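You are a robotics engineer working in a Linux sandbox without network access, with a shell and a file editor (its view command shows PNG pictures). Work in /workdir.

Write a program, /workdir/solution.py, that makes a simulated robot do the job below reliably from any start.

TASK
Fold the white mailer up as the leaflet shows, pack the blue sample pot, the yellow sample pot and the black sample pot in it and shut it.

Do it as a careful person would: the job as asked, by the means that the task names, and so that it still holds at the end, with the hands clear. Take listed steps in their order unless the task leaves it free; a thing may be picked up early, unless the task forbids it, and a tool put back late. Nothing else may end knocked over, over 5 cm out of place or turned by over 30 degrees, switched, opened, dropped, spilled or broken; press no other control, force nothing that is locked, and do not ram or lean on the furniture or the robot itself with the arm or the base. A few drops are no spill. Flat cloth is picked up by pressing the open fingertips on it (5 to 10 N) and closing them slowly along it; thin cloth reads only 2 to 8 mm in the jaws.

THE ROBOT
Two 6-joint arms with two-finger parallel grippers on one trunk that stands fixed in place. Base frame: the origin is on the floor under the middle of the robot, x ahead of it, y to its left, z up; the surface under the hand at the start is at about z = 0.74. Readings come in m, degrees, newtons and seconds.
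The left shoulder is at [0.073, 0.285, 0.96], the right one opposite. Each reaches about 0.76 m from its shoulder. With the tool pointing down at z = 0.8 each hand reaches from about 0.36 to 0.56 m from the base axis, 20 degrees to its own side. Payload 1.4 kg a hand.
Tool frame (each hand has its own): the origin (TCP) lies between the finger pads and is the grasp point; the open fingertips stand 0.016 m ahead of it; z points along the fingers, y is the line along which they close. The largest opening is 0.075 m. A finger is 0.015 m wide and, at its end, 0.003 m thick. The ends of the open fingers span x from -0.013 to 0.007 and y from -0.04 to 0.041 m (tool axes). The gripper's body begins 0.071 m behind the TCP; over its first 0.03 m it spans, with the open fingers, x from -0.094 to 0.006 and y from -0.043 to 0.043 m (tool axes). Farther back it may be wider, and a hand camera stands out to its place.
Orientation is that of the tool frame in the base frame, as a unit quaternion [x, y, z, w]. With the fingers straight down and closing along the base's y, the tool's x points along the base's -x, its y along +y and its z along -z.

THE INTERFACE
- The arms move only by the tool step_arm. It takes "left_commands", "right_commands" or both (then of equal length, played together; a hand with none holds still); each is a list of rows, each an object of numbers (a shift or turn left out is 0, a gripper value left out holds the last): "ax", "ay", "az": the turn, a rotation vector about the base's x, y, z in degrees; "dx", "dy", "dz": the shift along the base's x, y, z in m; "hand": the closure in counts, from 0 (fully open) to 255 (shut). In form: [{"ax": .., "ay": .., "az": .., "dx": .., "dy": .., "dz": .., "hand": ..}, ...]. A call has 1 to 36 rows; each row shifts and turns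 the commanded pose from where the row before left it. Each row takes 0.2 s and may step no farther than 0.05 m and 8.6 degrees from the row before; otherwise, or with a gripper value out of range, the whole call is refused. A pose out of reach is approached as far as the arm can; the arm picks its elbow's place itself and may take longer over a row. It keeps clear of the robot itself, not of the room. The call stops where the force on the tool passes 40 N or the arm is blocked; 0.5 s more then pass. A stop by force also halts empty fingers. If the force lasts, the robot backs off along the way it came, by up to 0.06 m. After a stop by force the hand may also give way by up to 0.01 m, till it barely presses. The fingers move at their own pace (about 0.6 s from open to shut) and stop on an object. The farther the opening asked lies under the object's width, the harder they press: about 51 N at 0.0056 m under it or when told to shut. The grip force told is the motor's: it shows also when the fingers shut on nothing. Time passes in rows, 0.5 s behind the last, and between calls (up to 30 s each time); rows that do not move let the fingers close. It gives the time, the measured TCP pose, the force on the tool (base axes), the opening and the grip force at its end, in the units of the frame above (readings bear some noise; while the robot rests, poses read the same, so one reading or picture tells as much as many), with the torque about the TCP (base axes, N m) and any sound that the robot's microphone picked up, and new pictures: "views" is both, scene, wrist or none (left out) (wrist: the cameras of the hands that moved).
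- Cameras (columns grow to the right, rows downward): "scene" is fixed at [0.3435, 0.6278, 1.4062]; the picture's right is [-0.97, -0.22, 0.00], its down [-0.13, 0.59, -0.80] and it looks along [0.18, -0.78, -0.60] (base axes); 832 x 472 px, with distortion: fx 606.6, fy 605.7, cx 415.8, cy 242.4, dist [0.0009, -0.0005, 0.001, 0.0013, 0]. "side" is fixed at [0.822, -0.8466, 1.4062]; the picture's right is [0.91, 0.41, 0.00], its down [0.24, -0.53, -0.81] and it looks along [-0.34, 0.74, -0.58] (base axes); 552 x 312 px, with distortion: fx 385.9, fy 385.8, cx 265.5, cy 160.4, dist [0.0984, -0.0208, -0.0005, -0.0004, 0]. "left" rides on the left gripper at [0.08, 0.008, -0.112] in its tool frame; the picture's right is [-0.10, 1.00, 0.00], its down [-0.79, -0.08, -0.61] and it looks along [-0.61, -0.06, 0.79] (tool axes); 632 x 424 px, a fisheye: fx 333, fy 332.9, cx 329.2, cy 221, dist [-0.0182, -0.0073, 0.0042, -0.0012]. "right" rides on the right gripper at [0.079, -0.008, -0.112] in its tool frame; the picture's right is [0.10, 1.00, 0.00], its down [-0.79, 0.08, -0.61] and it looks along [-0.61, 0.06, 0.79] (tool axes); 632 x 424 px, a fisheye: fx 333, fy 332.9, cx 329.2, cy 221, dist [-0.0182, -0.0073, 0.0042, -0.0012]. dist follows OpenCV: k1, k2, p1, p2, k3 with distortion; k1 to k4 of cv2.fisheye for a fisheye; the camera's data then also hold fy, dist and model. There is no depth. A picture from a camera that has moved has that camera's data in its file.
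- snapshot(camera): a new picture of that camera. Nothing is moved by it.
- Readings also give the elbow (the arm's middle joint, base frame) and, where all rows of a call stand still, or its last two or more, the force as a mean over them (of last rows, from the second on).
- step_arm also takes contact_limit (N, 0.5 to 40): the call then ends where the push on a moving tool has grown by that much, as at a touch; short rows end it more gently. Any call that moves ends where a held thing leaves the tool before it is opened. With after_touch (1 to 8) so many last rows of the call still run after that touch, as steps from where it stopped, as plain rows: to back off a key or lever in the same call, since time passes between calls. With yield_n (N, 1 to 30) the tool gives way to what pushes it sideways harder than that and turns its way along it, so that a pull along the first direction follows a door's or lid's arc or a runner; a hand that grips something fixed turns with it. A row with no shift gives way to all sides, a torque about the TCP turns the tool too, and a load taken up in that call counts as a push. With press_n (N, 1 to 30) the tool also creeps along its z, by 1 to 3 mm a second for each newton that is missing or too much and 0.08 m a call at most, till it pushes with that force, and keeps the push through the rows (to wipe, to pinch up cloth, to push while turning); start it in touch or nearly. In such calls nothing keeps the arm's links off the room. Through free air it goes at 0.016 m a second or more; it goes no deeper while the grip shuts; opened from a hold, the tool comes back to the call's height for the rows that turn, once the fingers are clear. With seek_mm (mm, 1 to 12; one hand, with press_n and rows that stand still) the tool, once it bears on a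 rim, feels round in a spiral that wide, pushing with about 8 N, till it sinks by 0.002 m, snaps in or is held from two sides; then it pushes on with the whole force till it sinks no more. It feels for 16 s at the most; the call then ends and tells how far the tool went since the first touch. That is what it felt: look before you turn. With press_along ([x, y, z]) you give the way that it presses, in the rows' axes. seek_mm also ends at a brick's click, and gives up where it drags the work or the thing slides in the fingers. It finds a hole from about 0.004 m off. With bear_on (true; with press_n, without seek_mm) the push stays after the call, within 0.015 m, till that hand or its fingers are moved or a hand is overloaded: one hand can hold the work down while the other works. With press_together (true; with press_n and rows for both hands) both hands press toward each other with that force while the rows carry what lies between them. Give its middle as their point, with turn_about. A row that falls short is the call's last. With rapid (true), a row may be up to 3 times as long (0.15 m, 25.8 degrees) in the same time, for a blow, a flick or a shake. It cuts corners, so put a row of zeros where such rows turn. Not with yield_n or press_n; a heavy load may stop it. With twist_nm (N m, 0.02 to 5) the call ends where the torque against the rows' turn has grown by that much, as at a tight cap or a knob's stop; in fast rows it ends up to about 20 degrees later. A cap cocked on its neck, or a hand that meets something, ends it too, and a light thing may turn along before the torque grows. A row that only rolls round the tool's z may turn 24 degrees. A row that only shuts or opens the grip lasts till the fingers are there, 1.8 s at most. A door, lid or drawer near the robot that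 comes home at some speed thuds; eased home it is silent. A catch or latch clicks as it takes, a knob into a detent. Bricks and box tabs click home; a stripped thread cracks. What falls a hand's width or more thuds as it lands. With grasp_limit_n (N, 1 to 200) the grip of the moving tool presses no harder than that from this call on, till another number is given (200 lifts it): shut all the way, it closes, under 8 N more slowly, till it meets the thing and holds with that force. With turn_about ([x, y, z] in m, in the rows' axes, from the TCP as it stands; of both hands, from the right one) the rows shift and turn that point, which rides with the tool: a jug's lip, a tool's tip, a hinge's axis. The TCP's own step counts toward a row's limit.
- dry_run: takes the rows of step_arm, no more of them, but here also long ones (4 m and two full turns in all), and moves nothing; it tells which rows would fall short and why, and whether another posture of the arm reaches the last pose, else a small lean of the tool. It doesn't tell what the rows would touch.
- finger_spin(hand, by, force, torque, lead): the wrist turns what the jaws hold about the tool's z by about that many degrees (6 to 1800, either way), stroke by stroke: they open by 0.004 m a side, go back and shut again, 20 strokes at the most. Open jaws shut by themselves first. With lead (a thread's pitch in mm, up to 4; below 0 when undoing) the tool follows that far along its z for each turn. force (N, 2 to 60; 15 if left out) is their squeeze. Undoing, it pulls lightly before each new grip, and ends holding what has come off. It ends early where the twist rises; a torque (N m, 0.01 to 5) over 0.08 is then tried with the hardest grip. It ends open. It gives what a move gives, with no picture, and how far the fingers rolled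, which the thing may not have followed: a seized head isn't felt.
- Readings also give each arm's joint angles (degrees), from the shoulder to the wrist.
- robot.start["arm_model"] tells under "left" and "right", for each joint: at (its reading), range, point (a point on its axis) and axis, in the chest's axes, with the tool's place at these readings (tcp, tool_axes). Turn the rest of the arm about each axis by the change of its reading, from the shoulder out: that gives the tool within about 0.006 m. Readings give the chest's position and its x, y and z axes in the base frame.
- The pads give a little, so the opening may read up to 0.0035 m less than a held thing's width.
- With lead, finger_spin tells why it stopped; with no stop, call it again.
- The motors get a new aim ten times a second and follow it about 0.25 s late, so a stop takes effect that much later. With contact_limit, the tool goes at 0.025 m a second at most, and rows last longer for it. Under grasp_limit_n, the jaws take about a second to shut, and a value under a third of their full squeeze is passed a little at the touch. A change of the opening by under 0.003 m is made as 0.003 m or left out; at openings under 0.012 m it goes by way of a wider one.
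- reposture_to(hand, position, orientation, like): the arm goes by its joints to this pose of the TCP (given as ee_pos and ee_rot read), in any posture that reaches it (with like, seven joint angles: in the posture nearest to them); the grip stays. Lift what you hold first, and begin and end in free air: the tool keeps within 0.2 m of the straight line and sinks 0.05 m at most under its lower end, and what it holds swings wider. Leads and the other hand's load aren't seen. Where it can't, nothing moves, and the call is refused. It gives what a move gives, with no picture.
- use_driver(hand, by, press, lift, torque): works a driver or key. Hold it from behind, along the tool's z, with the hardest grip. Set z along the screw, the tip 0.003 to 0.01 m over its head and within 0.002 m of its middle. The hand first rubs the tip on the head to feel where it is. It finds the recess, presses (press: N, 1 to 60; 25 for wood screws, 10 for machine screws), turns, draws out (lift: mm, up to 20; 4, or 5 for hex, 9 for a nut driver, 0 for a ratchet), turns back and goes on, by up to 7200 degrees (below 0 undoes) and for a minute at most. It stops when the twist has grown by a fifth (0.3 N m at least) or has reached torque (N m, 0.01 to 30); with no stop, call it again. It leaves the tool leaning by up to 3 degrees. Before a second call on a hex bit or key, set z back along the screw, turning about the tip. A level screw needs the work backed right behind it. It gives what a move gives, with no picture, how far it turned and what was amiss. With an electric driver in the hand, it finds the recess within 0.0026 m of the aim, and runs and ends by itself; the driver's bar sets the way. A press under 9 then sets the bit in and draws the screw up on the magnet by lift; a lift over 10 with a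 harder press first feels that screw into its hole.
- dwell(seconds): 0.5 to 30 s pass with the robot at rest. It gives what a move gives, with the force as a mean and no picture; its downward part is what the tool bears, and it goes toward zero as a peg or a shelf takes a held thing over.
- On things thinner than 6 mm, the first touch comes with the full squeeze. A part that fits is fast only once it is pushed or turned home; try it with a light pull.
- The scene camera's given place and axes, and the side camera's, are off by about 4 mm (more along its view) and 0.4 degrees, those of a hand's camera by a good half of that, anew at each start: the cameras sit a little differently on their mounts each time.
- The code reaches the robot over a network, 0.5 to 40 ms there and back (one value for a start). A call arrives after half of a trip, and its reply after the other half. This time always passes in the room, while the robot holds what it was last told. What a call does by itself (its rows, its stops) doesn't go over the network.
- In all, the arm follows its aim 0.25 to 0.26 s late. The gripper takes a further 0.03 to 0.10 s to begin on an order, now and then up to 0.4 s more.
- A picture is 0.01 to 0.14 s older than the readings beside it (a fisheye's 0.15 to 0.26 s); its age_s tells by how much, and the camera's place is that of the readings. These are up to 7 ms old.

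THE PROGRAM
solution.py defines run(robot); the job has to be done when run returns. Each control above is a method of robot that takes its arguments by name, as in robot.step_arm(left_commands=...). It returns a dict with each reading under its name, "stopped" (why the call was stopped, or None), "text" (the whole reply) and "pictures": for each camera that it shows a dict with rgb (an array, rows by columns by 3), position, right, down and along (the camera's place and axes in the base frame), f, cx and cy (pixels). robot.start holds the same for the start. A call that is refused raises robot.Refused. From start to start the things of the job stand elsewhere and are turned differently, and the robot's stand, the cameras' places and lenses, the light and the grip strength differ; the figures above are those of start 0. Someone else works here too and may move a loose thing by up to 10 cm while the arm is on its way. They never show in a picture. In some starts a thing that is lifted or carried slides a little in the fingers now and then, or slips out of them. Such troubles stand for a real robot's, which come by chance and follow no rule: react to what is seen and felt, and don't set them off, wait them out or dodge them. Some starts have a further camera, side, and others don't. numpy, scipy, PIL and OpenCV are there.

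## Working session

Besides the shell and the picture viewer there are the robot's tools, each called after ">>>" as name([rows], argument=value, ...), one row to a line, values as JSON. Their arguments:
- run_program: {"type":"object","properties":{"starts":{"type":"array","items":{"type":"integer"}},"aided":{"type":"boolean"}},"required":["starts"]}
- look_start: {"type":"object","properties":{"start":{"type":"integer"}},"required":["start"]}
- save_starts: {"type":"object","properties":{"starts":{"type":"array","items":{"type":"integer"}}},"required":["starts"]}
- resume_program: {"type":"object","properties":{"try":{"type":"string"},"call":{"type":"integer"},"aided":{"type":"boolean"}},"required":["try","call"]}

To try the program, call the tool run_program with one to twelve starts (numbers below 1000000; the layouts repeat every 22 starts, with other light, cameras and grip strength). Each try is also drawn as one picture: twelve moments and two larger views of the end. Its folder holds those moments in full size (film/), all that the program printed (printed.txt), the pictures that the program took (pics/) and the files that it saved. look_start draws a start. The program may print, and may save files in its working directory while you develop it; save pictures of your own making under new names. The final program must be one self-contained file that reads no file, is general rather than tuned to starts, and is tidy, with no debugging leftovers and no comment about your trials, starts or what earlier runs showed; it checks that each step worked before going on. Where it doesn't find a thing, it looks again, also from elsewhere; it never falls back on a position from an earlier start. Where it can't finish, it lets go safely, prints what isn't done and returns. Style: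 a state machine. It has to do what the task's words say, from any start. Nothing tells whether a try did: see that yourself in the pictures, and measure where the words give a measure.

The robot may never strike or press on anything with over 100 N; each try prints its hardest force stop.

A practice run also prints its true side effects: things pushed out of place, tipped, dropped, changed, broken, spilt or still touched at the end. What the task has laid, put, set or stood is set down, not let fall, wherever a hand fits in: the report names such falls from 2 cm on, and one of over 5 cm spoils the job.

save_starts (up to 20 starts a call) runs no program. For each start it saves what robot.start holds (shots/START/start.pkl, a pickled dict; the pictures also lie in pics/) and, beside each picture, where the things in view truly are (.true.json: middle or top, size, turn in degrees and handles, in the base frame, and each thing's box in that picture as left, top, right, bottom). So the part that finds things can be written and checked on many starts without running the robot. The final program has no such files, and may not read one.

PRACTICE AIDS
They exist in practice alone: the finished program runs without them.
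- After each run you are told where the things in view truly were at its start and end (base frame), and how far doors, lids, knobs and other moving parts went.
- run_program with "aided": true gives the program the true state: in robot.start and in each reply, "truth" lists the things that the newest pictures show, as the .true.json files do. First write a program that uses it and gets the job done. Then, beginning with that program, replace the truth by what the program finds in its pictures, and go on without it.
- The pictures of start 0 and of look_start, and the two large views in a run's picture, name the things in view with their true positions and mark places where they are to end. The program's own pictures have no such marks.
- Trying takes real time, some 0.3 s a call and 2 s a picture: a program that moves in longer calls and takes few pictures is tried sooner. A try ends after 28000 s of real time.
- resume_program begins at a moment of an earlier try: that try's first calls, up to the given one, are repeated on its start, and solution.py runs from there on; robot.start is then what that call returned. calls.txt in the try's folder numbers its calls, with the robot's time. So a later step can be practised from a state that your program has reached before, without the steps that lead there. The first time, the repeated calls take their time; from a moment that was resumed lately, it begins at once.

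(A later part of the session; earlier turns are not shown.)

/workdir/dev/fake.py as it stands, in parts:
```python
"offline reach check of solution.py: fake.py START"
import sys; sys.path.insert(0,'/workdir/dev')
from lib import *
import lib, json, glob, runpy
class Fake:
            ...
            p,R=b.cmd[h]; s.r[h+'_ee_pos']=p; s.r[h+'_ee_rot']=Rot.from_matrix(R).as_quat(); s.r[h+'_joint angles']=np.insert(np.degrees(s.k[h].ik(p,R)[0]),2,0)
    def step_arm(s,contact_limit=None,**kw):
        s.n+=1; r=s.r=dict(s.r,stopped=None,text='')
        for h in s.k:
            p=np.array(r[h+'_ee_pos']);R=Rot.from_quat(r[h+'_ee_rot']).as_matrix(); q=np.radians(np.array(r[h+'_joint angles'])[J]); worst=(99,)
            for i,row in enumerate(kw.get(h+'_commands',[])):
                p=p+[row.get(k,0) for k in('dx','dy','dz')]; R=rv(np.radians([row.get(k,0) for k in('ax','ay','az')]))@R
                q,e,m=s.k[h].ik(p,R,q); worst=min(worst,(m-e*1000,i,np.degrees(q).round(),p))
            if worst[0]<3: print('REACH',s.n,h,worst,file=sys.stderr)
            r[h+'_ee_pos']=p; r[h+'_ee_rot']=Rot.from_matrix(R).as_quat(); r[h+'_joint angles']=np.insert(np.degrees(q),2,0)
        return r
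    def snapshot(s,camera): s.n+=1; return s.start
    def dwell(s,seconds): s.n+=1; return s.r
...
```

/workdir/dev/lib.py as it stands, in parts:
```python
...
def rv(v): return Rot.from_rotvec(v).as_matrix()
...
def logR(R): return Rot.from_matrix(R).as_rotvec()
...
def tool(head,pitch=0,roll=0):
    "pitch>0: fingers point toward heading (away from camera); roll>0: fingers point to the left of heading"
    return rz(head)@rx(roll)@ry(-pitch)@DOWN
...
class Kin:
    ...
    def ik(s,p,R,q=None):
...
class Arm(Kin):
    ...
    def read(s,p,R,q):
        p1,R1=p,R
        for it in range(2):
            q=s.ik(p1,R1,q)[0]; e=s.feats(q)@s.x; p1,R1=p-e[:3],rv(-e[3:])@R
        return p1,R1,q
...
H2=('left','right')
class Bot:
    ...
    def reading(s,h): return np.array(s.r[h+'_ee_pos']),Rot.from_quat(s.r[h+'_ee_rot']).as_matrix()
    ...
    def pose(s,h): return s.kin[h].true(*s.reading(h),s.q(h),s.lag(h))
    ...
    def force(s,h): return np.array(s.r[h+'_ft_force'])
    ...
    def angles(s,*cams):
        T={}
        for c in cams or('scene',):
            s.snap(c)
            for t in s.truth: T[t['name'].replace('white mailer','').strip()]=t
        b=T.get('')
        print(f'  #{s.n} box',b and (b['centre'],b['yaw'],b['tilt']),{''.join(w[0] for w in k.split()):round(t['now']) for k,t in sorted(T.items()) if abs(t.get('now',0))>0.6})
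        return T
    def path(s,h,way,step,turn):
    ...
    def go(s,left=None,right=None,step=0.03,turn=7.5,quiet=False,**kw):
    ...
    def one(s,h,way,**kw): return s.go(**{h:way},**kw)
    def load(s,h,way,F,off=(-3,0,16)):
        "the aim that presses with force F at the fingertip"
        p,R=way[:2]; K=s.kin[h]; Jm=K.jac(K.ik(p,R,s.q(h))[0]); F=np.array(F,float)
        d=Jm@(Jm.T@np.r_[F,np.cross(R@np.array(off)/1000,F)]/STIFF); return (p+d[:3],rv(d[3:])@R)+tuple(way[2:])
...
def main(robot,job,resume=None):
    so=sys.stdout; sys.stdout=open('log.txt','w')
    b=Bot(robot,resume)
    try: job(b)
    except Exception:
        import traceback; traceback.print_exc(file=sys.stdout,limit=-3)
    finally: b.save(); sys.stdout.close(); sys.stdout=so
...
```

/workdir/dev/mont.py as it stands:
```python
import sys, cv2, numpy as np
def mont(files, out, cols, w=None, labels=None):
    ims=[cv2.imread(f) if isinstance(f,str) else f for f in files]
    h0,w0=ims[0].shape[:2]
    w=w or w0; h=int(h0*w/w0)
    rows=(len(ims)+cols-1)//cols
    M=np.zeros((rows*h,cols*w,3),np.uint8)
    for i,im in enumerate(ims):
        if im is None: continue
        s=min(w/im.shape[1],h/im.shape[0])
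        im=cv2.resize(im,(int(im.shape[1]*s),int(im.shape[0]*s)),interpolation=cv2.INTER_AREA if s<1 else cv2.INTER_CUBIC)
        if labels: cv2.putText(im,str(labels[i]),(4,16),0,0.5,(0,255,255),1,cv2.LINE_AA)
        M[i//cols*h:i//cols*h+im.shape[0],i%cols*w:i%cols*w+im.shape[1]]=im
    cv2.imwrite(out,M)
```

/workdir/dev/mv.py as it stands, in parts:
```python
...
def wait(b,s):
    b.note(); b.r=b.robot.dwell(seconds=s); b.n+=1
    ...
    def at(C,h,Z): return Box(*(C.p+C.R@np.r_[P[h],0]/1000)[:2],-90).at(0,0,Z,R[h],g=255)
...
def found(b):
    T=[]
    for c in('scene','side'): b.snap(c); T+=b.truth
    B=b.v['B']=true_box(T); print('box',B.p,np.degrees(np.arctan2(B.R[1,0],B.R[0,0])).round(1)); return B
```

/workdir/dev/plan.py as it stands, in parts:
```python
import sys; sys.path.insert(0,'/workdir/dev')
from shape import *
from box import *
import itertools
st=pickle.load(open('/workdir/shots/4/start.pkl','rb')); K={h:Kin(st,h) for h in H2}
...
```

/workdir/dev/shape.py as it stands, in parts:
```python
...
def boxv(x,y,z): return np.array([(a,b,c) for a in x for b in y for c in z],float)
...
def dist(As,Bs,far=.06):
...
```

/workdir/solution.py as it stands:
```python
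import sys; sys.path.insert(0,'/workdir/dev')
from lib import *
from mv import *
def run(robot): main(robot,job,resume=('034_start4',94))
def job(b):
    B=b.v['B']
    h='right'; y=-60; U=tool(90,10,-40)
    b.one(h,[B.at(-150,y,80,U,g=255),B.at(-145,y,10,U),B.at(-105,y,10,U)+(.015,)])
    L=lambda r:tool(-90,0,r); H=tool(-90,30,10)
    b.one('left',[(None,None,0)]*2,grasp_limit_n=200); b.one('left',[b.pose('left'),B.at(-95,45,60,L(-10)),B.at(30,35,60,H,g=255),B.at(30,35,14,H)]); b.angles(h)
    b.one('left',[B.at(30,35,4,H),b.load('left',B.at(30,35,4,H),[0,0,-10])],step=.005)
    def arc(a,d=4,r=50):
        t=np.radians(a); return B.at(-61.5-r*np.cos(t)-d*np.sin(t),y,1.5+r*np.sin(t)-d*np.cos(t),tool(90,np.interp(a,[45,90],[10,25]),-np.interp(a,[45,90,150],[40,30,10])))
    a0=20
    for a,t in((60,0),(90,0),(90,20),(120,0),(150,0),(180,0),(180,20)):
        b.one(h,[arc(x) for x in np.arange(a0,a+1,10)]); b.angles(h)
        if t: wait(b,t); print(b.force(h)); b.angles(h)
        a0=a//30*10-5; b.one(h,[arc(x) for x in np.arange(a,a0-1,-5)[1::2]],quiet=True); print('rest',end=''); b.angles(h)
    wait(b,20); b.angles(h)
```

View /workdir/runs/036_start4/film.png

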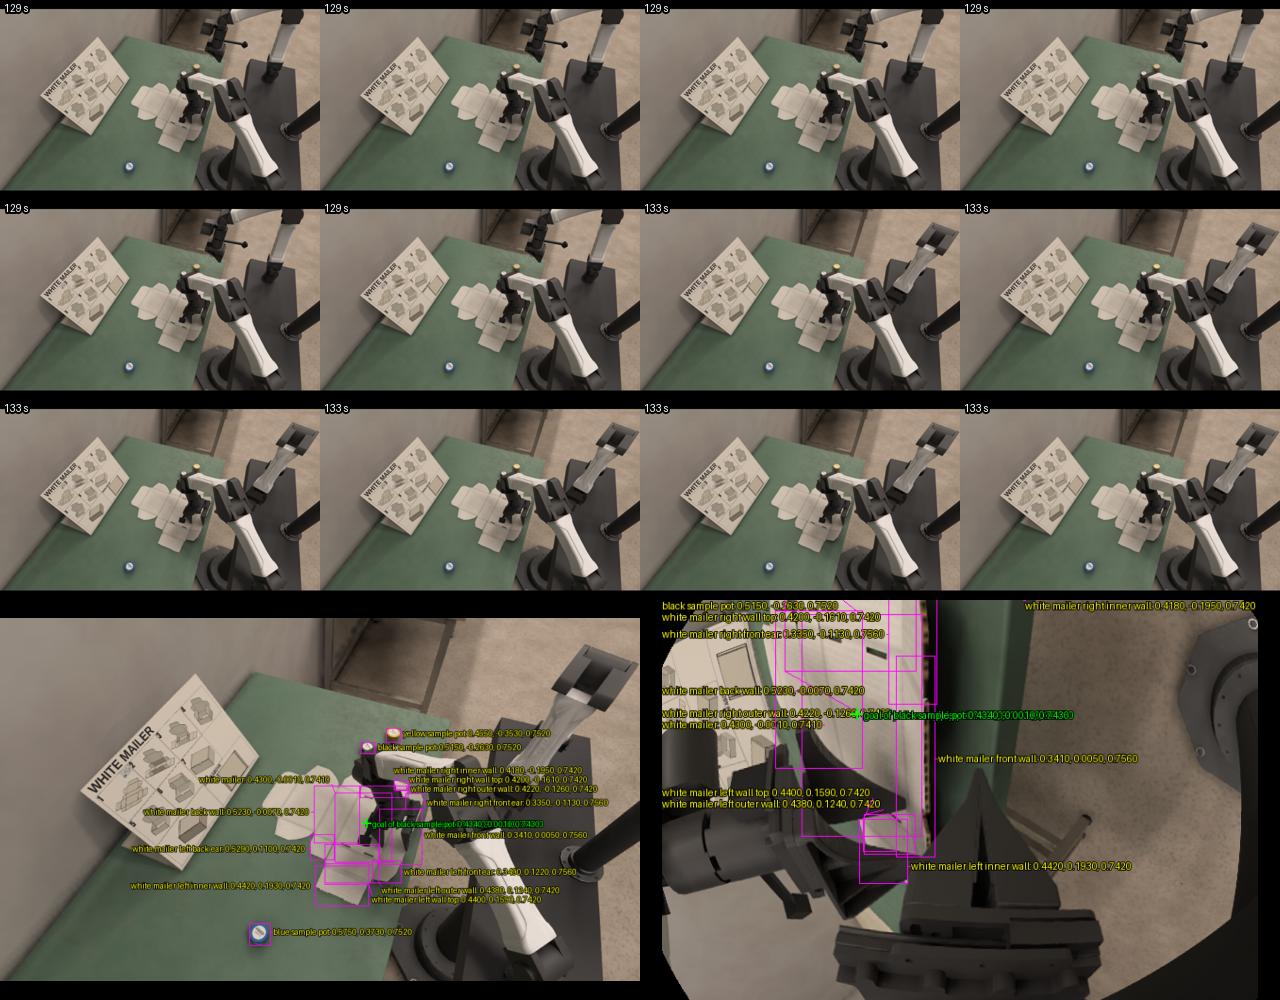

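```bash
cd /workdir; python3 - <<'E'
s=open('dev/fake.py').read()
a=s.index("    def step_arm"); b=s.index("    def snapshot")
s=s[:a]+'''    def step_arm(s,**kw):
        s.n+=1; r=s.r=dict(s.r,stopped=None,text=''); bad={}
        P={h:[np.array(r[h+'_ee_pos']),Rot.from_quat(r[h+'_ee_rot']).as_matrix(),np.radians(np.array(r[h+'_joint angles'])[J])] for h in s.k}
        n=max(len(kw.get(h+'_commands',[])) for h in s.k)
        def low(k,v,lim,*a):
            if v<lim and v<bad.get(k,(99,))[0]: bad[k]=(round(v),)+a
        for i in range(n):
            for h in s.k:
                rows=kw.get(h+'_commands')
                if not rows: continue
                row=rows[i]; p,R,q=P[h]; p=p+[row.get(k,0) for k in('dx','dy','dz')]; R=rv(np.radians([row.get(k,0) for k in('ax','ay','az')]))@R
                if 'hand' in row: r[h+'_gripper_width']=.075*(1-row['hand']/255)
                q,e,m=s.k[h].ik(p,R,q); P[h]=[p,R,q]; low('reach '+h,m-e*1000,3,i,np.degrees(q).round(),p.round(3))
            if i%2==(n-1)%2:
                S={h:arm(s.k[h],P[h][2],r[h+'_gripper_width'],h) for h in s.k}
                for h in S: low('body '+h,dist(S[h][:13],BODY,.02)[0]*1000,10,i)
                d=dist(*S.values(),.02); low('hh',d[0]*1000,10,i,d[1:])
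        for h in s.k:
            p,R,q=P[h]; r[h+'_ee_pos']=p; r[h+'_ee_rot']=Rot.from_matrix(R).as_quat(); r[h+'_joint angles']=np.insert(np.degrees(q),2,0)
        if bad: print(f'#{s.n}/{n}',bad,file=sys.stderr)
        return r
'''+s[b:]
s=s.replace("import lib, json","from shape import *\nBODY=[boxv((-.2,.13),(-.42,.42),(.82,.92))]\nimport lib, json")
open('dev/fake.py','w').write(s)
s=open('solution.py').read()
s=s.replace("tool(90,10,-40)","tool(90,10,-20)").replace("[40,30,10]","[20,20,10]").replace("-145,y,10","-135,y,10").replace("-150,y,80","-140,y,80").replace("-105,y,10","-112,y,15")
open('solution.py','w').write(s)
E
python3 dev/fake.py 4
```

```text
calls 133 ok#95/18 {'hh': (2, 17, (7, 5))}
#96/2 {'hh': (2, 1, (7, 5))}
#97/11 {'hh': (0, 2, (7, 8))}
```

```bash
cd /workdir; cat > solution.py <<'E'
import sys; sys.path.insert(0,'/workdir/dev')
from lib import *
from mv import *
def run(robot): main(robot,job,resume=('034_start4',94))
def job(b):
    B=b.v['B']
    h='right'; y=-45; U=tool(90,0,-22)
    L=lambda r:tool(-90,0,r); H=tool(-90,30,10)
    b.one('left',[(None,None,0)]*2,grasp_limit_n=200); b.one('left',[b.pose('left'),B.at(-95,45,60,L(-10)),B.at(30,45,60,H,g=255),B.at(30,45,14,H)]); b.angles('left')
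    b.go(left=[B.at(30,45,4,H),b.load('left',B.at(30,45,4,H),[0,0,-10])],step=.005)
    b.one(h,[B.at(-140,y,80,U,g=255),B.at(-135,y,12,U),B.at(-135,y,4,U)+(.005,)])
    def arc(a,d=4,r=50):
        r=np.interp(a,[10,30,60],[62,58,50]); d=np.interp(a,[10,30,60],[8,8,4])
        t=np.radians(a); return B.at(-61.5-r*np.cos(t)-d*np.sin(t),y-np.interp(a,[60,120],[0,15]),1.5+r*np.sin(t)-d*np.cos(t),tool(90,np.interp(a,[45,90],[0,28]),-np.interp(a,[45,90,150],[22,22,10])))
    b.one(h,[B.at(-124,y,4,U)],step=.005); b.angles(h)
    a0=10
    for a,t in((60,0),(90,0),(90,20),(120,0),(150,0),(180,0),(180,20)):
        b.one(h,[arc(x) for x in np.arange(a0,a+1,10)]); b.angles(h)
        if t: wait(b,t); print(b.force(h)); b.angles(h)
        a0=a//30*10-5; b.one(h,[arc(x) for x in np.arange(a,a0-1,-5)[1::2]],quiet=True); print('rest',end=''); b.angles(h)
    wait(b,20); b.angles(h)
E
python3 dev/fake.py 4
```

```text
calls 135 ok
```

>>> resume_program(try="034_start4", call=94, aided=true)

```text
start 4: the program ran to its end; ended at 240 s after 41 calls; force stops 0; side effects: sample box is still touched; picture: runs/037_start4/film.png
truly, at the start (base frame, m): white mailer middle [0.427, -0.021, 0.741], turned -105.0 degrees; blue sample pot middle [0.575, 0.373, 0.752], turned 164.0 degrees; white mailer inside top [0.431, -0.022, 0.743], turned -105.0 degrees; yellow sample pot middle [0.455, -0.353, 0.752], turned 140.0 degrees; black sample pot middle [0.515, -0.263, 0.752], turned 137.0 degrees; white mailer right inner wall middle [0.377, -0.209, 0.741], turned to 0.0 degrees (shut 90.0, open 0.0); white mailer right wall top middle [0.386, -0.176, 0.741], turned to 0.0 degrees (shut 90.0, open 0.0); white mailer left front ear middle [0.369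, 0.116, 0.741], turned to -0.0 degrees (shut 90.0, open 0.0); white mailer right outer wall middle [0.395, -0.142, 0.741], turned to 0.0 degrees (shut 90.0, open 0.0); white mailer right front ear middle [0.308, -0.111, 0.741], turned to -0.0 degrees (shut 90.0, open 0.0); white mailer front wall middle [0.338, 0.003, 0.741], turned to 0.0 degrees (shut 90.0, open 0.0); white mailer right back ear middle [0.486, -0.158, 0.741], turned to 0.0 degrees (shut 90.0, open 0.0); white mailer left outer wall middle [0.459, 0.1, 0.741], turned to 0.0 degrees (shut 90.0, open 0.0); white mailer left wall top middle [0.468, 0.133, 0.741], turned to 0.0 degrees (shut 90.0, open 0.0); white mailer left inner wall middle [0.477, 0.166, 0.741], turned to 0.0 degrees (shut 90.0, open 0.0); white mailer back wall middle [0.517, -0.045, 0.741], turned to -0.0 degrees (shut 90.0, open 0.0)
truly, at the end (base frame, m): white mailer middle [0.433, -0.003, 0.741], turned -92.0 degrees; blue sample pot middle [0.575, 0.373, 0.752], turned 164.0 degrees; white mailer inside top [0.437, -0.003, 0.743], turned -92.0 degrees; yellow sample pot middle [0.455, -0.353, 0.752], turned 140.0 degrees; black sample pot middle [0.515, -0.263, 0.752], turned 137.0 degrees; white mailer front wall middle [0.341, -0.001, 0.747], turned to 9.3 degrees (shut 90.0, open 0.0); white mailer left outer wall middle [0.437, 0.122, 0.742], turned to 0.0 degrees (shut 90.0, open 0.0); white mailer back wall middle [0.527, -0.006, 0.741], turned to 0.0 degrees (shut 90.0, open 0.0); white mailer left back ear middle [0.528, 0.111, 0.742], turned to 0.0 degrees (shut 90.0, open 0.0); white mailer right front ear middle [0.339, -0.118, 0.746], turned to 0.0 degrees (shut 90.0, open 0.0); white mailer left wall top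 middle [0.438, 0.156, 0.742], turned to 0.1 degrees (shut 90.0, open 0.0); white mailer left front ear middle [0.346, 0.117, 0.746], turned to 0.0 degrees (shut 90.0, open 0.0); white mailer right outer wall middle [0.43, -0.128, 0.742], turned to 0.0 degrees (shut 90.0, open 0.0); white mailer left inner wall middle [0.439, 0.191, 0.742], turned to -0.0 degrees (shut 90.0, open 0.0); white mailer lid middle [0.618, -0.009, 0.742], turned to -0.0 degrees (shut 90.0, open 0.0); white mailer left lid wing middle [0.622, 0.097, 0.742], turned to 0.0 degrees (shut 90.0, open 0.0)
truly, parts that move: white mailer right inner wall turns from 90 (shut) to 0 (open) degrees: 0 at the start, 0 to 0 on the way, -0 at the end; white mailer right wall top turns from 90 (shut) to 0 (open) degrees: 0 at the start, 0 to 0.2 on the way, 0.2 at the end; white mailer left front ear turns from 90 (shut) to 0 (open) degrees: -0 at the start, -0 to -0 on the way, 0 at the end; white mailer right outer wall turns from 90 (shut) to 0 (open) degrees: 0 at the start, 0 to 0.2 on the way, 0 at the end; white mailer right front ear turns from 90 (shut) to 0 (open) degrees: -0 at the start, -0 to -0 on the way, 0 at the end; white mailer front wall turns from 90 (shut) to 0 (open) degrees: 0 at the start, 0 to 28.5 on the way, 9.3 at the end; white mailer right back ear turns from 90 (shut) to 0 (open) degrees: 0 at the start, 0 to 0 on the way, 0 at the end; white mailer left outer wall turns from 90 (shut) to 0 (open) degrees: 0 at the start, 0 to 0.1 on the way, 0 at the end
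```

```bash
cd /workdir; python3 dev/v.py -k right
```

```text
/workdir/runs/037_start4
#95 l (-94 42 17) e=(-5 1 45) F=(-2 0 15) w=74.0
#96 l (32 42 15) e=(3 -2 1) F=(-3 -0 2) w=0.0
  #97 box ([0.43, -0.001, 0.742], -94.0, 0) {'fw': 8}
#98 l (32 42 5) e=(40 -24 44) F=(-1 1 14) w=0.0
#99 r (-137 -43 5) e=(-2 1 1) F=(1 1 1) w=0.0
#100 r (-126 -46 4) e=(-2 -1 -0) F=(-2 -1 1) w=0.0
  #101 box ([0.43, -0.001, 0.741], -94.0, 0) {'fw': 8}
#102 r (-91 -45 41) e=(-1 -0 -2) F=(4 6 -2) w=0.0
  #103 box ([0.433, -0.003, 0.741], -92.0, 0) {'fw': 9}
rest  #105 box ([0.433, -0.003, 0.741], -92.0, 0) {'fw': 9}
#106 r (-70 -52 48) e=(0 -0 -3) F=(1 2 -0) w=0.0
  #107 box ([0.433, -0.003, 0.741], -92.0, 0) {'fw': 9}
rest  #109 box ([0.433, -0.003, 0.741], -92.0, 0) {'fw': 9}
#110 r (-72 -51 50) e=(-2 0 -1) F=(1 2 -0) w=0.0
  #111 box ([0.433, -0.003, 0.741], -92.0, 0) {'fw': 9}
[ 0.2  0.5 -0.9]
  #113 box ([0.433, -0.003, 0.741], -92.0, 0) {'fw': 9}
rest  #115 box ([0.433, -0.003, 0.741], -92.0, 0) {'fw': 9}
#116 r (-45 -58 49) e=(-1 0 0) F=(-4 -3 -1) w=0.0
  #117 box ([0.433, -0.003, 0.741], -92.0, 0) {'fw': 9}
rest  #119 box ([0.433, -0.003, 0.741], -92.0, 0) {'fw': 9}
#120 r (-25 -58 33) e=(-2 1 -0) F=(-4 -2 1) w=0.0
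  #121 box ([0.433, -0.003, 0.741], -92.0, 0) {'fw': 9}
rest  #123 box ([0.433, -0.003, 0.741], -92.0, 0) {'fw': 9}
#124 r (-16 -60 9) e=(-3 -0 -1) F=(-1 -1 2) w=0.0
  #125 box ([0.433, -0.003, 0.741], -92.0, 0) {'fw': 9}
rest  #127 box ([0.433, -0.003, 0.741], -92.0, 0) {'fw': 9}
#128 r (-16 -61 9) e=(-4 -1 -0) F=(-2 -2 1) w=0.0
  #129 box ([0.433, -0.003, 0.741], -92.0, 0) {'fw': 9}
[-1.2 -0.7  0. ]
  #131 box ([0.433, -0.003, 0.741], -92.0, 0) {'fw': 9}
rest  #133 box ([0.433, -0.003, 0.741], -92.0, 0) {'fw': 9}
  #135 box ([0.433, -0.003, 0.741], -92.0, 0) {'fw': 9}
```

```bash
cd /workdir; python3 - <<'E'
s=open('solution.py').read()
s=s.replace("resume=('034_start4',94)","resume=('037_start4',99)")
a=s.index("    b.one('left',[(None"); b=s.index("    def arc")
s=s[:a]+s[b:]
s=s.replace("t=np.radians(a); return B.at(","t=np.radians(a); F=np.interp(a,[30,70],[5,0]); return b.load(h,B.at(").replace("[22,22,10])))","[22,22,10]))),B.R@[F*np.cos(t)+1.5*np.sin(t),0,1.5*np.cos(t)-F*np.sin(t)])")
s=s.replace("[62,58,50]","[60,55,48]").replace("    b.one(h,[B.at(-124,y,4,U)],step=.005); b.angles(h)\n","    b.one(h,[B.at(-124,y,4,U),arc(10)],step=.005); b.angles(h)\n    for a in(20,30,40): b.one(h,[arc(a)],step=.005); b.angles(h)\n").replace("a0=10","a0=50")
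open('solution.py','w').write(s)
E
python3 dev/fake.py 4
```

```text
calls 141 ok
```

>>> resume_program(try="037_start4", call=99, aided=true)

```text
start 4: the program ran to its end; ended at 243 s after 42 calls; force stops 0; side effects: sample box is still touched; picture: runs/038_start4/film.png
truly, at the start (base frame, m): white mailer middle [0.427, -0.021, 0.741], turned -105.0 degrees; blue sample pot middle [0.575, 0.373, 0.752], turned 164.0 degrees; white mailer inside top [0.431, -0.022, 0.743], turned -105.0 degrees; yellow sample pot middle [0.455, -0.353, 0.752], turned 140.0 degrees; black sample pot middle [0.515, -0.263, 0.752], turned 137.0 degrees; white mailer right inner wall middle [0.377, -0.209, 0.741], turned to 0.0 degrees (shut 90.0, open 0.0); white mailer right wall top middle [0.386, -0.176, 0.741], turned to 0.0 degrees (shut 90.0, open 0.0); white mailer left front ear middle [0.369, 0.116, 0.741], turned to -0.0 degrees (shut 90.0, open 0.0); white mailer right outer wall middle [0.395, -0.142, 0.741], turned to 0.0 degrees (shut 90.0, open 0.0); white mailer right front ear middle [0.308, -0.111, 0.741], turned to -0.0 degrees (shut 90.0, open 0.0); white mailer front wall middle [0.338, 0.003, 0.741], turned to 0.0 degrees (shut 90.0, open 0.0); white mailer right back ear middle [0.486, -0.158, 0.741], turned to 0.0 degrees (shut 90.0, open 0.0); white mailer left outer wall middle [0.459, 0.1, 0.741], turned to 0.0 degrees (shut 90.0, open 0.0); white mailer left wall top middle [0.468, 0.133, 0.741], turned to 0.0 degrees (shut 90.0, open 0.0); white mailer left inner wall middle [0.477, 0.166, 0.741], turned to 0.0 degrees (shut 90.0, open 0.0); white mailer back wall middle [0.517, -0.045, 0.741], turned to -0.0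 degrees (shut 90.0, open 0.0)
truly, at the end (base frame, m): white mailer middle [0.444, -0.007, 0.741], turned -87.0 degrees; blue sample pot middle [0.575, 0.373, 0.752], turned 164.0 degrees; white mailer inside top [0.448, -0.007, 0.743], turned -87.0 degrees; yellow sample pot middle [0.455, -0.353, 0.752], turned 140.0 degrees; black sample pot middle [0.515, -0.263, 0.752], turned 137.0 degrees; white mailer front wall middle [0.351, -0.013, 0.746], turned to 8.6 degrees (shut 90.0, open 0.0); white mailer left outer wall middle [0.436, 0.118, 0.742], turned to 0.0 degrees (shut 90.0, open 0.0); white mailer back wall middle [0.537, -0.001, 0.741], turned to 0.0 degrees (shut 90.0, open 0.0); white mailer left back ear middle [0.528, 0.116, 0.742], turned to 0.0 degrees (shut 90.0, open 0.0); white mailer right front ear middle [0.36, -0.13, 0.746], turned to -0.0 degrees (shut 90.0, open 0.0); white mailer left wall top middle [0.434, 0.152, 0.742], turned to 0.1 degrees (shut 90.0, open 0.0); white mailer left front ear middle [0.345, 0.105, 0.746], turned to -0.0 degrees (shut 90.0, open 0.0); white mailer left inner wall middle [0.432, 0.187, 0.742], turned to -0.0 degrees (shut 90.0, open 0.0); white mailer right outer wall middle [0.451, -0.132, 0.742], turned to 0.0 degrees (shut 90.0, open 0.0); white mailer lid middle [0.628, 0.004, 0.742], turned to -0.0 degrees (shut 90.0, open 0.0); white mailer left lid wing middle [0.622, 0.109, 0.742], turned to 0.0 degrees (shut 90.0, open 0.0)
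truly, parts that move: white mailer right inner wall turns from 90 (shut) to 0 (open) degrees: 0 at the start, 0 to 0 on the way, -0 at the end; white mailer right wall top turns from 90 (shut) to 0 (open) degrees: 0 at the start, 0 to 0.2 on the way, 0.1 at the end; white mailer left front ear turns from 90 (shut) to 0 (open) degrees: -0 at the start, -0 to -0 on the way, -0 at the end; white mailer right outer wall turns from 90 (shut) to 0 (open) degrees: 0 at the start, 0 to 0.2 on the way, 0 at the end; white mailer right front ear turns from 90 (shut) to 0 (open) degrees: -0 at the start, -0 to -0 on the way, -0 at the end; white mailer front wall turns from 90 (shut) to 0 (open) degrees: 0 at the start, 0 to 28.5 on the way, 8.6 at the end; white mailer right back ear turns from 90 (shut) to 0 (open) degrees: 0 at the start, 0 to 0 on the way, 0 at the end; white mailer left outer wall turns from 90 (shut) to 0 (open) degrees: 0 at the start, 0 to 0.1 on the way, 0 at the end
```

```bash
cd /workdir; python3 dev/v.py -k right
```

```text
/workdir/runs/038_start4
#100 r (-119 -51 6) e=(-20 -13 -9) F=(-5 -9 3) w=0.0
  #101 box ([0.435, -0.002, 0.741], -92.0, 0) {'fw': 10}
#102 r (-116 -54 9) e=(-19 -14 -14) F=(-3 0 -2) w=0.0
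  #103 box ([0.436, -0.003, 0.741], -91.0, 0) {'fw': 12}
#104 r (-112 -56 15) e=(-19 -15 -14) F=(-3 -0 -1) w=0.0
  #105 box ([0.438, -0.004, 0.741], -90.0, 0) {'fw': 17}
#106 r (-110 -56 20) e=(-17 -14 -15) F=(-4 -2 -3) w=0.0
  #107 box ([0.439, -0.004, 0.742], -90.0, 0) {'fw': 21}
#108 r (-101 -62 29) e=(-19 -17 -16) F=(-1 3 -6) w=0.0
  #109 box ([0.443, -0.007, 0.743], -87.0, 2) {'bw': 2, 'fw': 23}
rest  #111 box ([0.443, -0.007, 0.741], -87.0, 0) {'fw': 9}
#112 r (-62 -49 52) e=(-1 0 -3) F=(3 4 -2) w=0.0
  #113 box ([0.443, -0.007, 0.741], -87.0, 0) {'fw': 9}
rest  #115 box ([0.443, -0.007, 0.741], -87.0, 0) {'fw': 9}
#116 r (-60 -49 52) e=(0 -0 -2) F=(1 2 -1) w=0.0
  #117 box ([0.443, -0.007, 0.741], -87.0, 0) {'fw': 9}
[ 0.9  0.4 -1.4]
  #119 box ([0.443, -0.007, 0.741], -87.0, 0) {'fw': 9}
rest  #121 box ([0.443, -0.007, 0.741], -87.0, 0) {'fw': 9}
#122 r (-40 -60 49) e=(-2 -1 -0) F=(-6 -4 1) w=0.0
  #123 box ([0.443, -0.007, 0.741], -87.0, 0) {'fw': 9}
rest  #125 box ([0.443, -0.007, 0.741], -87.0, 0) {'fw': 9}
#126 r (-25 -63 30) e=(-2 -0 -0) F=(-5 -3 2) w=0.0
  #127 box ([0.443, -0.007, 0.741], -87.0, 0) {'fw': 9}
rest  #129 box ([0.444, -0.007, 0.741], -87.0, 0) {'fw': 9}
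#130 r (-22 -64 7) e=(-3 -0 3) F=(-1 -1 3) w=0.0
  #131 box ([0.444, -0.007, 0.741], -87.0, 0) {'fw': 9}
rest  #133 box ([0.444, -0.007, 0.741], -87.0, 0) {'fw': 9}
#134 r (-20 -63 8) e=(-1 1 3) F=(-3 -1 2) w=0.0
  #135 box ([0.444, -0.007, 0.741], -87.0, 0) {'fw': 9}
[-1.5 -0.4  2.4]
  #137 box ([0.444, -0.007, 0.741], -87.0, 0) {'fw': 9}
rest  #139 box ([0.444, -0.007, 0.741], -87.0, 0) {'fw': 9}
  #141 box ([0.444, -0.007, 0.741], -87.0, 0) {'fw': 9}
```

```bash
cd /workdir; cat >> dev/mv.py <<'E'
def tip(pose,off=(-1.5,0,17)): return pose[0]+pose[1]@np.array(off)/1000
def servo(b,ways,holds={},gain=.7,lim=.04,quiet=False,step=.015):
    "one call per waypoint; the fingertip's error is fed back"
    bias=b.v.setdefault('bias',{h:np.zeros(3) for h in H2}); n=max(map(len,ways.values()))
    for i in range(n):
        W={h:w[min(i,len(w)-1)] for h,w in ways.items()}; C=dict(W)
        for h,(w,F) in holds.items(): W[h]=w; C[h]=b.load(h,w,F)
        if b.go(**{h:[(c[0]+bias[h],)+tuple(c[1:])] for h,c in C.items()},quiet=quiet or i<n-1,step=step): return True
        for h in W:
            bias[h]+=gain*(tip(W[h])-tip(b.pose(h)))*[1,1,h not in holds]; bias[h]*=min(1,lim/(np.linalg.norm(bias[h])+1e-9))
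E
cat > solution.py <<'E'
import sys; sys.path.insert(0,'/workdir/dev')
from lib import *
from mv import *
def run(robot): main(robot,job,resume=('037_start4',97))
def job(b):
    B=b.v['B']
    h='right'; y=-35; U=tool(85,0,-33); H=tool(-90,30,0)
    b.one('left',[B.at(25,25,16,H,g=130)])
    hold={'left':(B.at(25,25,5,H),[0,0,-20])}
    b.go(left=[B.at(25,25,5,H),b.load('left',*hold['left'])],step=.005)
    b.one(h,[B.at(-125,y,80,U,g=255),B.at(-130,y,25,U),B.at(-131,y,12,U)])
    servo(b,{h:[B.at(X,y,Z,U) for X,Z in((-131,6),(-131,4),(-126,3.5),(-121,3.5),(-116,4),(-112,6))]},hold); b.angles(h)
    def arc(a,d=6):
        r=np.interp(a,[10,30,60],[51,48,48])
        t=np.radians(a); return B.at(-61.5-r*np.cos(t)-d*np.sin(t),y-np.interp(a,[60,120],[0,25]),1.5+r*np.sin(t)-d*np.cos(t),tool(85,np.interp(a,[45,90],[0,28]),-np.interp(a,[45,90,150],[33,25,10])))
    a0=20
    for a,t in((40,0),(60,0),(90,0),(90,20),(120,0),(150,0),(180,0),(180,20)):
        servo(b,{h:[arc(x) for x in np.arange(a0,a+1,10)]},hold); b.angles(h)
        if t: wait(b,t); print(b.force(h)); b.angles(h)
        a0=a//30*10+5; servo(b,{h:[arc(x) for x in np.arange(a,a0-1,-5)[1::2]]},hold,quiet=True); print('rest',end=''); b.angles(h); a0+=5
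    wait(b,20); b.angles(h)
E
python3 dev/fake.py 4
```

```text
calls 256 ok
```

>>> resume_program(try="037_start4", call=97, aided=true)

```text
start 4: the program ran to its end; ended at 164 s after 34 calls; force stops 0; side effects: sample box is still touched; sample box front is still touched; picture: runs/039_start4/film.png
truly, at the start (base frame, m): white mailer middle [0.427, -0.021, 0.741], turned -105.0 degrees; blue sample pot middle [0.575, 0.373, 0.752], turned 164.0 degrees; white mailer inside top [0.431, -0.022, 0.743], turned -105.0 degrees; yellow sample pot middle [0.455, -0.353, 0.752], turned 140.0 degrees; black sample pot middle [0.515, -0.263, 0.752], turned 137.0 degrees; white mailer right inner wall middle [0.377, -0.209, 0.741], turned to 0.0 degrees (shut 90.0, open 0.0); white mailer right wall top middle [0.386, -0.176, 0.741], turned to 0.0 degrees (shut 90.0, open 0.0); white mailer left front ear middle [0.369, 0.116, 0.741], turned to -0.0 degrees (shut 90.0, open 0.0); white mailer right outer wall middle [0.395, -0.142, 0.741], turned to 0.0 degrees (shut 90.0, open 0.0); white mailer right front ear middle [0.308, -0.111, 0.741], turned to -0.0 degrees (shut 90.0, open 0.0); white mailer front wall middle [0.338, 0.003, 0.741], turned to 0.0 degrees (shut 90.0, open 0.0); white mailer right back ear middle [0.486, -0.158, 0.741], turned to 0.0 degrees (shut 90.0, open 0.0); white mailer left outer wall middle [0.459, 0.1, 0.741], turned to 0.0 degrees (shut 90.0, open 0.0); white mailer left wall top middle [0.468, 0.133, 0.741], turned to 0.0 degrees (shut 90.0, open 0.0); white mailer left inner wall middle [0.477, 0.166, 0.741], turned to 0.0 degrees (shut 90.0, open 0.0); white mailer back wall middle [0.517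, -0.045, 0.741], turned to -0.0 degrees (shut 90.0, open 0.0)
truly, at the end (base frame, m): white mailer middle [0.436, -0.004, 0.741], turned -91.0 degrees; blue sample pot middle [0.575, 0.373, 0.752], turned 164.0 degrees; white mailer inside top [0.44, -0.004, 0.743], turned -91.0 degrees; yellow sample pot middle [0.455, -0.353, 0.752], turned 140.0 degrees; black sample pot middle [0.515, -0.263, 0.752], turned 137.0 degrees; white mailer front wall middle [0.351, -0.002, 0.762], turned to 40.5 degrees (shut 90.0, open 0.0); white mailer back wall middle [0.529, -0.006, 0.741], turned to 0.0 degrees (shut 90.0, open 0.0); white mailer right front ear middle [0.349, -0.12, 0.761], turned to 0.0 degrees (shut 90.0, open 0.0); white mailer left outer wall middle [0.438, 0.121, 0.741], turned to 0.0 degrees (shut 90.0, open 0.0); white mailer left back ear middle [0.53, 0.112, 0.742], turned to 0.0 degrees (shut 90.0, open 0.0); white mailer left wall top middle [0.439, 0.156, 0.742], turned to 0.1 degrees (shut 90.0, open 0.0); white mailer left front ear middle [0.354, 0.115, 0.761], turned to 0.0 degrees (shut 90.0, open 0.0); white mailer right outer wall middle [0.434, -0.129, 0.742], turned to 0.2 degrees (shut 90.0, open 0.0); white mailer left inner wall middle [0.439, 0.19, 0.742], turned to -0.0 degrees (shut 90.0, open 0.0); white mailer lid middle [0.62, -0.007, 0.742], turned to -0.0 degrees (shut 90.0, open 0.0); white mailer right back ear middle [0.526, -0.123, 0.742], turned to 0.0 degrees (shut 90.0, open 0.0)
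truly, parts that move: white mailer right inner wall turns from 90 (shut) to 0 (open) degrees: 0 at the start, 0 to 0 on the way, -0 at the end; white mailer right wall top turns from 90 (shut) to 0 (open) degrees: 0 at the start, 0 to 0.2 on the way, 0.2 at the end; white mailer left front ear turns from 90 (shut) to 0 (open) degrees: -0 at the start, -0 to -0 on the way, 0 at the end; white mailer right outer wall turns from 90 (shut) to 0 (open) degrees: 0 at the start, 0 to 0.2 on the way, 0.2 at the end; white mailer right front ear turns from 90 (shut) to 0 (open) degrees: -0 at the start, -0 to -0 on the way, 0 at the end; white mailer front wall turns from 90 (shut) to 0 (open) degrees: 0 at the start, 0 to 42 on the way, 40.5 at the end; white mailer right back ear turns from 90 (shut) to 0 (open) degrees: 0 at the start, 0 to 0 on the way, 0 at the end; white mailer left outer wall turns from 90 (shut) to 0 (open) degrees: 0 at the start, 0 to 0.1 on the way, 0 at the end
```

```bash
cd /workdir; python3 dev/v.py -k right
```

```text
/workdir/runs/039_start4
#98 l (29 25 17) e=(4 -0 1) F=(-1 1 0) w=37.0
#99 l (26 25 3) e=(56 -40 78) F=(-4 2 26) w=36.6
#100 r (-132 -34 14) e=(-1 0 2) F=(0 -0 1) w=0.0
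#106 l (25 26 1) e=(59 -38 77) F=(-2 3 26) w=36.6 r (-124 -37 1) e=(-22 -2 -6) F=(-9 -1 3) w=0.0
  #107 box ([0.43, -0.001, 0.741], -94.0, 0) {'fw': 6}
#110 l (30 27 1) e=(68 -36 77) F=(1 3 26) w=36.6 r (-110 -44 23) e=(-39 -19 -22) F=(-8 1 -2) w=0.0
  #111 box ([0.436, -0.004, 0.741], -91.0, 0) {'fw': 26}
rest  #115 box ([0.436, -0.004, 0.741], -91.0, 0) {'fw': 12}
#120 l (28 26 2) e=(88 -31 77) F=(3 6 28) w=36.6 r (-105 -42 31) e=(-39 -29 -25) F=(-6 3 -0) w=0.0
  #121 box ([0.436, -0.004, 0.741], -91.0, 0) {'fw': 35}
rest  #126 box ([0.436, -0.004, 0.741], -91.0, 0) {'fw': 21}
#131 l (27 26 2) e=(92 -30 77) F=(3 7 26) w=36.6 r (-101 -40 34) e=(-45 -19 -27) F=(-8 -2 1) w=0.0 right hand out of reach, approached as far as the arm can: row 1 (row 1: the arm would meet the other arm; short by 0.014 m and 6.0 degrees)
['right hand out of reach, approached as far as the arm can: row 1 (row 1: the arm would meet the other arm; short by 0.014 m and 6.0 degrees)']
Traceback (most recent call last):
  File "solution.py", line 18, in job
    servo(b,{h:[arc(x) for x in np.arange(a0,a+1,10)]},hold); b.angles(h)
    ~~~~~^^^^^^^^^^^^^^^^^^^^^^^^^^^^^^^^^^^^^^^^^^^^^^^^^^^
  File "/workdir/dev/mv.py", line 48, in servo
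    if b.go(**{h:[(c[0]+bias[h],)+tuple(c[1:])] for h,c in C.items()},quiet=quiet or i<n-1,step=step): return True
       ~~~~^^^^^^^^^^^^^^^^^^^^^^^^^^^^^^^^^^^^^^^^^^^^^^^^^^^^^^^^^^^^^^^^^^^^^^^^^^^^^^^^^^^^^^^^^^
  File "/workdir/dev/lib.py", line 147, in go
    if 'out of reach' in s.r['text']: print(extra); raise Halt('reach')
                                                    ^^^^^^^^^^^^^^^^^^^
lib.Halt: reach
```

```bash
cd /workdir; cat > solution.py <<'E'
import sys; sys.path.insert(0,'/workdir/dev')
from lib import *
from mv import *
def run(robot): main(robot,job,resume=('039_start4',121))
def job(b):
    B=b.v['B']
    h='right'; y=-20; U=tool(85,0,-33); H=tool(-90,30,0)
    b.one(h,[b.pose(h),B.at(-128,-35,12,U),B.at(-135,-35,20,U)]); b.one('left',[b.pose('left'),B.at(25,25,60,H),B.at(0,220,120,tool(-30,10))]); 
    B=found(b); T=b.angles(h); a=T['front wall']['now']
    def at(a,r,lean,w=0,side=0,g=None):
        t=np.radians(a); R=tool(90,0,-lean); o=(-1.5,side*w/2*np.sign(R[0,1]),17)
        return B.at(-61.5-r*np.cos(t),y,1.5+r*np.sin(t),R,o,g)
    G=lambda w:255*(1-w/75)
    R=tool(90,0,-42); o=(-1.5,-12.5*np.sign(R[0,1]),17)
    b.one(h,[B.at(-135,y,25,R,o,G(25)),B.at(-128,y,5,R,o)+(.008,),B.at(-114,y,4,R,o)+(.005,)]); b.angles(h)
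    b.one(h,[at(x,48,42,g=G(w)) for x,w in((24,18),(26,12),(30,6),(36,0),(42,0),(46,0))]); b.angles(h)
    def stroke(a0,a1,r):
        for a in np.arange(a0,a1+1,15):
            b.one(h,[b.load(h,at(a,r,90-a),[0,0,-5])],turn=4); print(np.degrees(logR(b.cmd[h][1]@b.reading(h)[1].T)).round(1),b.r[h+'_torque'],end=''); b.angles(h)
    stroke(60,90,48)
    b.one(h,[at(90,48,0),at(75,48,15),at(65,48,25,g=G(60)),at(65,48,25),at(65,48,25)]); T=b.angles(h)
    b.one(h,[at(55,30,35),at(55,30,35,g=255)]+[(None,)]*3); stroke(60,90,30); wait(b,30); print(b.r[h+'_torque']); b.angles(h)
    b.one(h,[at(90,30,0),at(75,30,15),at(65,30,25,g=G(60)),at(65,30,25),at(65,30,25)]); T=b.angles(h)
    b.one(h,[at(60,30,30),at(60,30,30,g=255)]+[(None,)]*3); stroke(70,115,30)
    b.one(h,[at(90,30,0),at(75,30,15),at(70,30,20,g=G(60)),at(70,30,20),at(70,30,20)]); T=b.angles(h)
E
python3 dev/fake.py 4
```

```text
calls 160 ok#122/5 {'hh': (0, 0, (13, 7))}
```

>>> resume_program(try="039_start4", call=121, aided=true)

```text
start 4: the program ran to its end; ended at 223 s after 39 calls; force stops 0; side effects: none; picture: runs/040_start4/film.png
truly, at the start (base frame, m): white mailer middle [0.427, -0.021, 0.741], turned -105.0 degrees; blue sample pot middle [0.575, 0.373, 0.752], turned 164.0 degrees; white mailer inside top [0.431, -0.022, 0.743], turned -105.0 degrees; yellow sample pot middle [0.455, -0.353, 0.752], turned 140.0 degrees; black sample pot middle [0.515, -0.263, 0.752], turned 137.0 degrees; white mailer right inner wall middle [0.377, -0.209, 0.741], turned to 0.0 degrees (shut 90.0, open 0.0); white mailer right wall top middle [0.386, -0.176, 0.741], turned to 0.0 degrees (shut 90.0, open 0.0); white mailer left front ear middle [0.369, 0.116, 0.741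], turned to -0.0 degrees (shut 90.0, open 0.0); white mailer right outer wall middle [0.395, -0.142, 0.741], turned to 0.0 degrees (shut 90.0, open 0.0); white mailer right front ear middle [0.308, -0.111, 0.741], turned to -0.0 degrees (shut 90.0, open 0.0); white mailer front wall middle [0.338, 0.003, 0.741], turned to 0.0 degrees (shut 90.0, open 0.0); white mailer right back ear middle [0.486, -0.158, 0.741], turned to 0.0 degrees (shut 90.0, open 0.0); white mailer left outer wall middle [0.459, 0.1, 0.741], turned to 0.0 degrees (shut 90.0, open 0.0); white mailer left wall top middle [0.468, 0.133, 0.741], turned to 0.0 degrees (shut 90.0, open 0.0); white mailer left inner wall middle [0.477, 0.166, 0.741], turned to 0.0 degrees (shut 90.0, open 0.0); white mailer back wall middle [0.517, -0.045, 0.741], turned to -0.0 degrees (shut 90.0, open 0.0)
truly, at the end (base frame, m): white mailer middle [0.456, 0.004, 0.742], turned -92.0 degrees; blue sample pot middle [0.575, 0.373, 0.752], turned 164.0 degrees; white mailer inside top [0.46, 0.004, 0.743], turned -92.0 degrees; yellow sample pot middle [0.455, -0.353, 0.752], turned 140.0 degrees; black sample pot middle [0.515, -0.263, 0.752], turned 137.0 degrees; white mailer front wall middle [0.376, 0.007, 0.767], turned to 55.2 degrees (shut 90.0, open 0.0); white mailer right front ear middle [0.373, -0.11, 0.766], turned to 0.0 degrees (shut 90.0, open 0.0); white mailer left inner wall middle [0.463, 0.198, 0.742], turned to -0.0 degrees (shut 90.0, open 0.0); white mailer right outer wall middle [0.451, -0.121, 0.742], turned to 0.5 degrees (shut 90.0, open 0.0); white mailer left wall top middle [0.462, 0.164, 0.742], turned to 0.1 degrees (shut 90.0, open 0.0); white mailer left front ear middle [0.381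, 0.124, 0.766], turned to 0.0 degrees (shut 90.0, open 0.0); white mailer left outer wall middle [0.46, 0.129, 0.742], turned to 0.1 degrees (shut 90.0, open 0.0); white mailer right wall top middle [0.45, -0.156, 0.742], turned to 0.2 degrees (shut 90.0, open 0.0); white mailer right inner wall middle [0.448, -0.19, 0.742], turned to 0.0 degrees (shut 90.0, open 0.0); white mailer back wall middle [0.549, 0.001, 0.742], turned to -0.0 degrees (shut 90.0, open 0.0); white mailer left back ear middle [0.552, 0.118, 0.742], turned to 0.1 degrees (shut 90.0, open 0.0)
truly, parts that move: white mailer right inner wall turns from 90 (shut) to 0 (open) degrees: 0 at the start, 0 to 0 on the way, 0 at the end; white mailer right wall top turns from 90 (shut) to 0 (open) degrees: 0 at the start, 0 to 0.2 on the way, 0.2 at the end; white mailer left front ear turns from 90 (shut) to 0 (open) degrees: -0 at the start, -0 to -0 on the way, 0 at the end; white mailer right outer wall turns from 90 (shut) to 0 (open) degrees: 0 at the start, 0 to 0.9 on the way, 0.5 at the end; white mailer right front ear turns from 90 (shut) to 0 (open) degrees: -0 at the start, -0 to -0 on the way, 0 at the end; white mailer front wall turns from 90 (shut) to 0 (open) degrees: 0 at the start, 0 to 108.8 on the way, 55.2 at the end; white mailer right back ear turns from 90 (shut) to 0 (open) degrees: 0 at the start, 0 to 0.9 on the way, 0.9 at the end; white mailer left outer wall turns from 90 (shut) to 0 (open) degrees: 0 at the start, 0 to 0.1 on the way, 0.1 at the end
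```

```bash
cd /workdir; python3 dev/v.py -k right
```

```text
/workdir/runs/040_start4
#122 r (-135 -35 17) e=(-0 -0 -3) F=(1 -3 -0) w=0.0
#123 l (-1 216 115) e=(-1 -3 -5) F=(-6 0 -1) w=37.0
box [ 0.436 -0.004  0.74 ] -1.0
  #126 box ([0.436, -0.004, 0.741], -91.0, 0) {'fw': 13}
#127 r (-107 -19 13) e=(-2 -1 -0) F=(-1 1 0) w=25.2
  #128 box ([0.436, -0.004, 0.741], -91.0, 0) {'fw': 13}
#129 r (-96 -18 36) e=(-1 0 -1) F=(-2 1 1) w=3.3
  #130 box ([0.445, -0.004, 0.743], -91.0, 1) {'bw': 1, 'fw': 34}
#131 r (-88 -15 40) e=(10 8 12) F=(-3 2 4) w=3.3
[-1.1  4.5  0.4] [-0.05, -0.42, -0.06]  #132 box ([0.449, -0.004, 0.741], -91.0, 0) {'fw': 46}
#133 r (-76 -16 48) e=(8 7 14) F=(-4 -2 4) w=3.3
[-0.9  3.7  0. ] [-0.09, -0.34, -0.06]  #134 box ([0.449, -0.005, 0.741], -91.0, 0) {'fw': 61}
#135 r (-61 -15 53) e=(6 5 17) F=(-8 -5 7) w=3.0
[-0.5  2.6  0.1] [-0.14, -0.31, -0.05]  #136 box ([0.449, -0.005, 0.741], -91.0, 0) {'fw': 77}
#137 r (-83 -19 43) e=(-1 -0 -3) F=(1 2 -1) w=60.7
  #138 box ([0.459, -0.005, 0.742], -91.0, 0) {'fw': 37}
#139 r (-70 -17 38) e=(9 1 10) F=(2 1 3) w=2.6
#140 r (-67 -16 39) e=(21 8 27) F=(-2 -1 7) w=2.6
[-1.   7.9  1.1] [0.12, -0.41, 0.07]  #141 box ([0.46, -0.006, 0.741], -92.0, 0) {'fw': 53}
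#142 r (-57 -16 45) e=(21 7 28) F=(-3 -2 7) w=2.6
[-0.9  7.5  0.6] [-0.22, -0.34, -0.15]  #143 box ([0.46, -0.006, 0.741], -92.0, 0) {'fw': 68}
#144 r (-45 -15 47) e=(21 5 29) F=(-3 -2 10) w=2.6
[-0.5  6.5  0.5] [-0.12, -0.3, -0.06]  #145 box ([0.46, -0.006, 0.741], -92.0, 0) {'fw': 82}
[-0.08, -0.31, -0.06]
  #147 box ([0.46, -0.006, 0.741], -92.0, 0) {'fw': 83}
#148 r (-75 -19 26) e=(0 0 -3) F=(1 1 -1) w=59.9
  #149 box ([0.462, -0.006, 0.742], -91.0, 0) {'fw': 48}
#150 r (-67 -15 37) e=(9 3 8) F=(1 1 2) w=2.6
#151 r (-64 -16 38) e=(19 7 22) F=(-2 0 6) w=2.6
[-0.4  6.7 -0. ] [-0.25, -0.3, -0.02]  #152 box ([0.452, -0.001, 0.741], -90.0, 0) {'fw': 65, 'row': 1}
#153 r (-54 -15 41) e=(16 5 22) F=(-3 -3 7) w=2.6
[-0.1  5.8 -0.4] [-0.3, -0.29, 0.04]  #154 box ([0.451, -0.001, 0.741], -90.0, 0) {'fw': 80, 'row': 1}
#155 r (-43 -15 41) e=(14 3 24) F=(-4 -3 8) w=2.6
[ 0.5  5.  -0.5] [-0.41, -0.24, 0.03]  #156 box ([0.451, -0.001, 0.741], -90.0, 0) {'fw': 94, 'rbe': 1, 'row': 1}
#157 r (-24 -6 40) e=(22 12 29) F=(-17 -13 12) w=2.6
[-2.7  7.8  1.1] [0.44, -1.1, 0.04]  #158 box ([0.458, 0.003, 0.741], -92.0, 0) {'fw': 109, 'rbe': 1}
#159 r (-75 -23 23) e=(-2 -4 -7) F=(0 1 -1) w=60.7
  #160 box ([0.456, 0.004, 0.742], -92.0, 0) {'fw': 55}
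```

```bash
cd /workdir; cat > solution.py <<'E'
import sys; sys.path.insert(0,'/workdir/dev')
from lib import *
from mv import *
def run(robot): main(robot,job,resume=('040_start4',138))
def job(b):
    h='right'; y=-20; G=lambda w:255*(1-w/75)
    def at(a,r,lean,g=None):
        t=np.radians(a); return B.at(-61.5-r*np.cos(t),y,1.5+r*np.sin(t),tool(90,0,-lean),(-1.5,0,17),g)
    for n in(0,0,1,2,4,8):
        B=found(b)
        b.one(h,[at(55,20,35),at(55,20,35,g=255)]+[(None,)]*3,quiet=True)
        b.one(h,[b.load(h,at(a,20,90-a),[0,0,-4]) for a in(60,75,90)],turn=4); b.angles(h)
        for k in range(n): wait(b,30)
        print(n,b.r[h+'_torque'],end=''); b.angles(h)
        b.one(h,[at(90,20,0),at(75,20,15),at(65,20,25,g=G(70)),at(65,20,25),at(65,20,25)],quiet=True); T=b.angles(h); wait(b,10); b.angles(h)
    wait(b,30); b.angles(h); wait(b,30); wait(b,30); b.angles(h)
E
python3 dev/fake.py 4
```

```text
calls 218 ok
```

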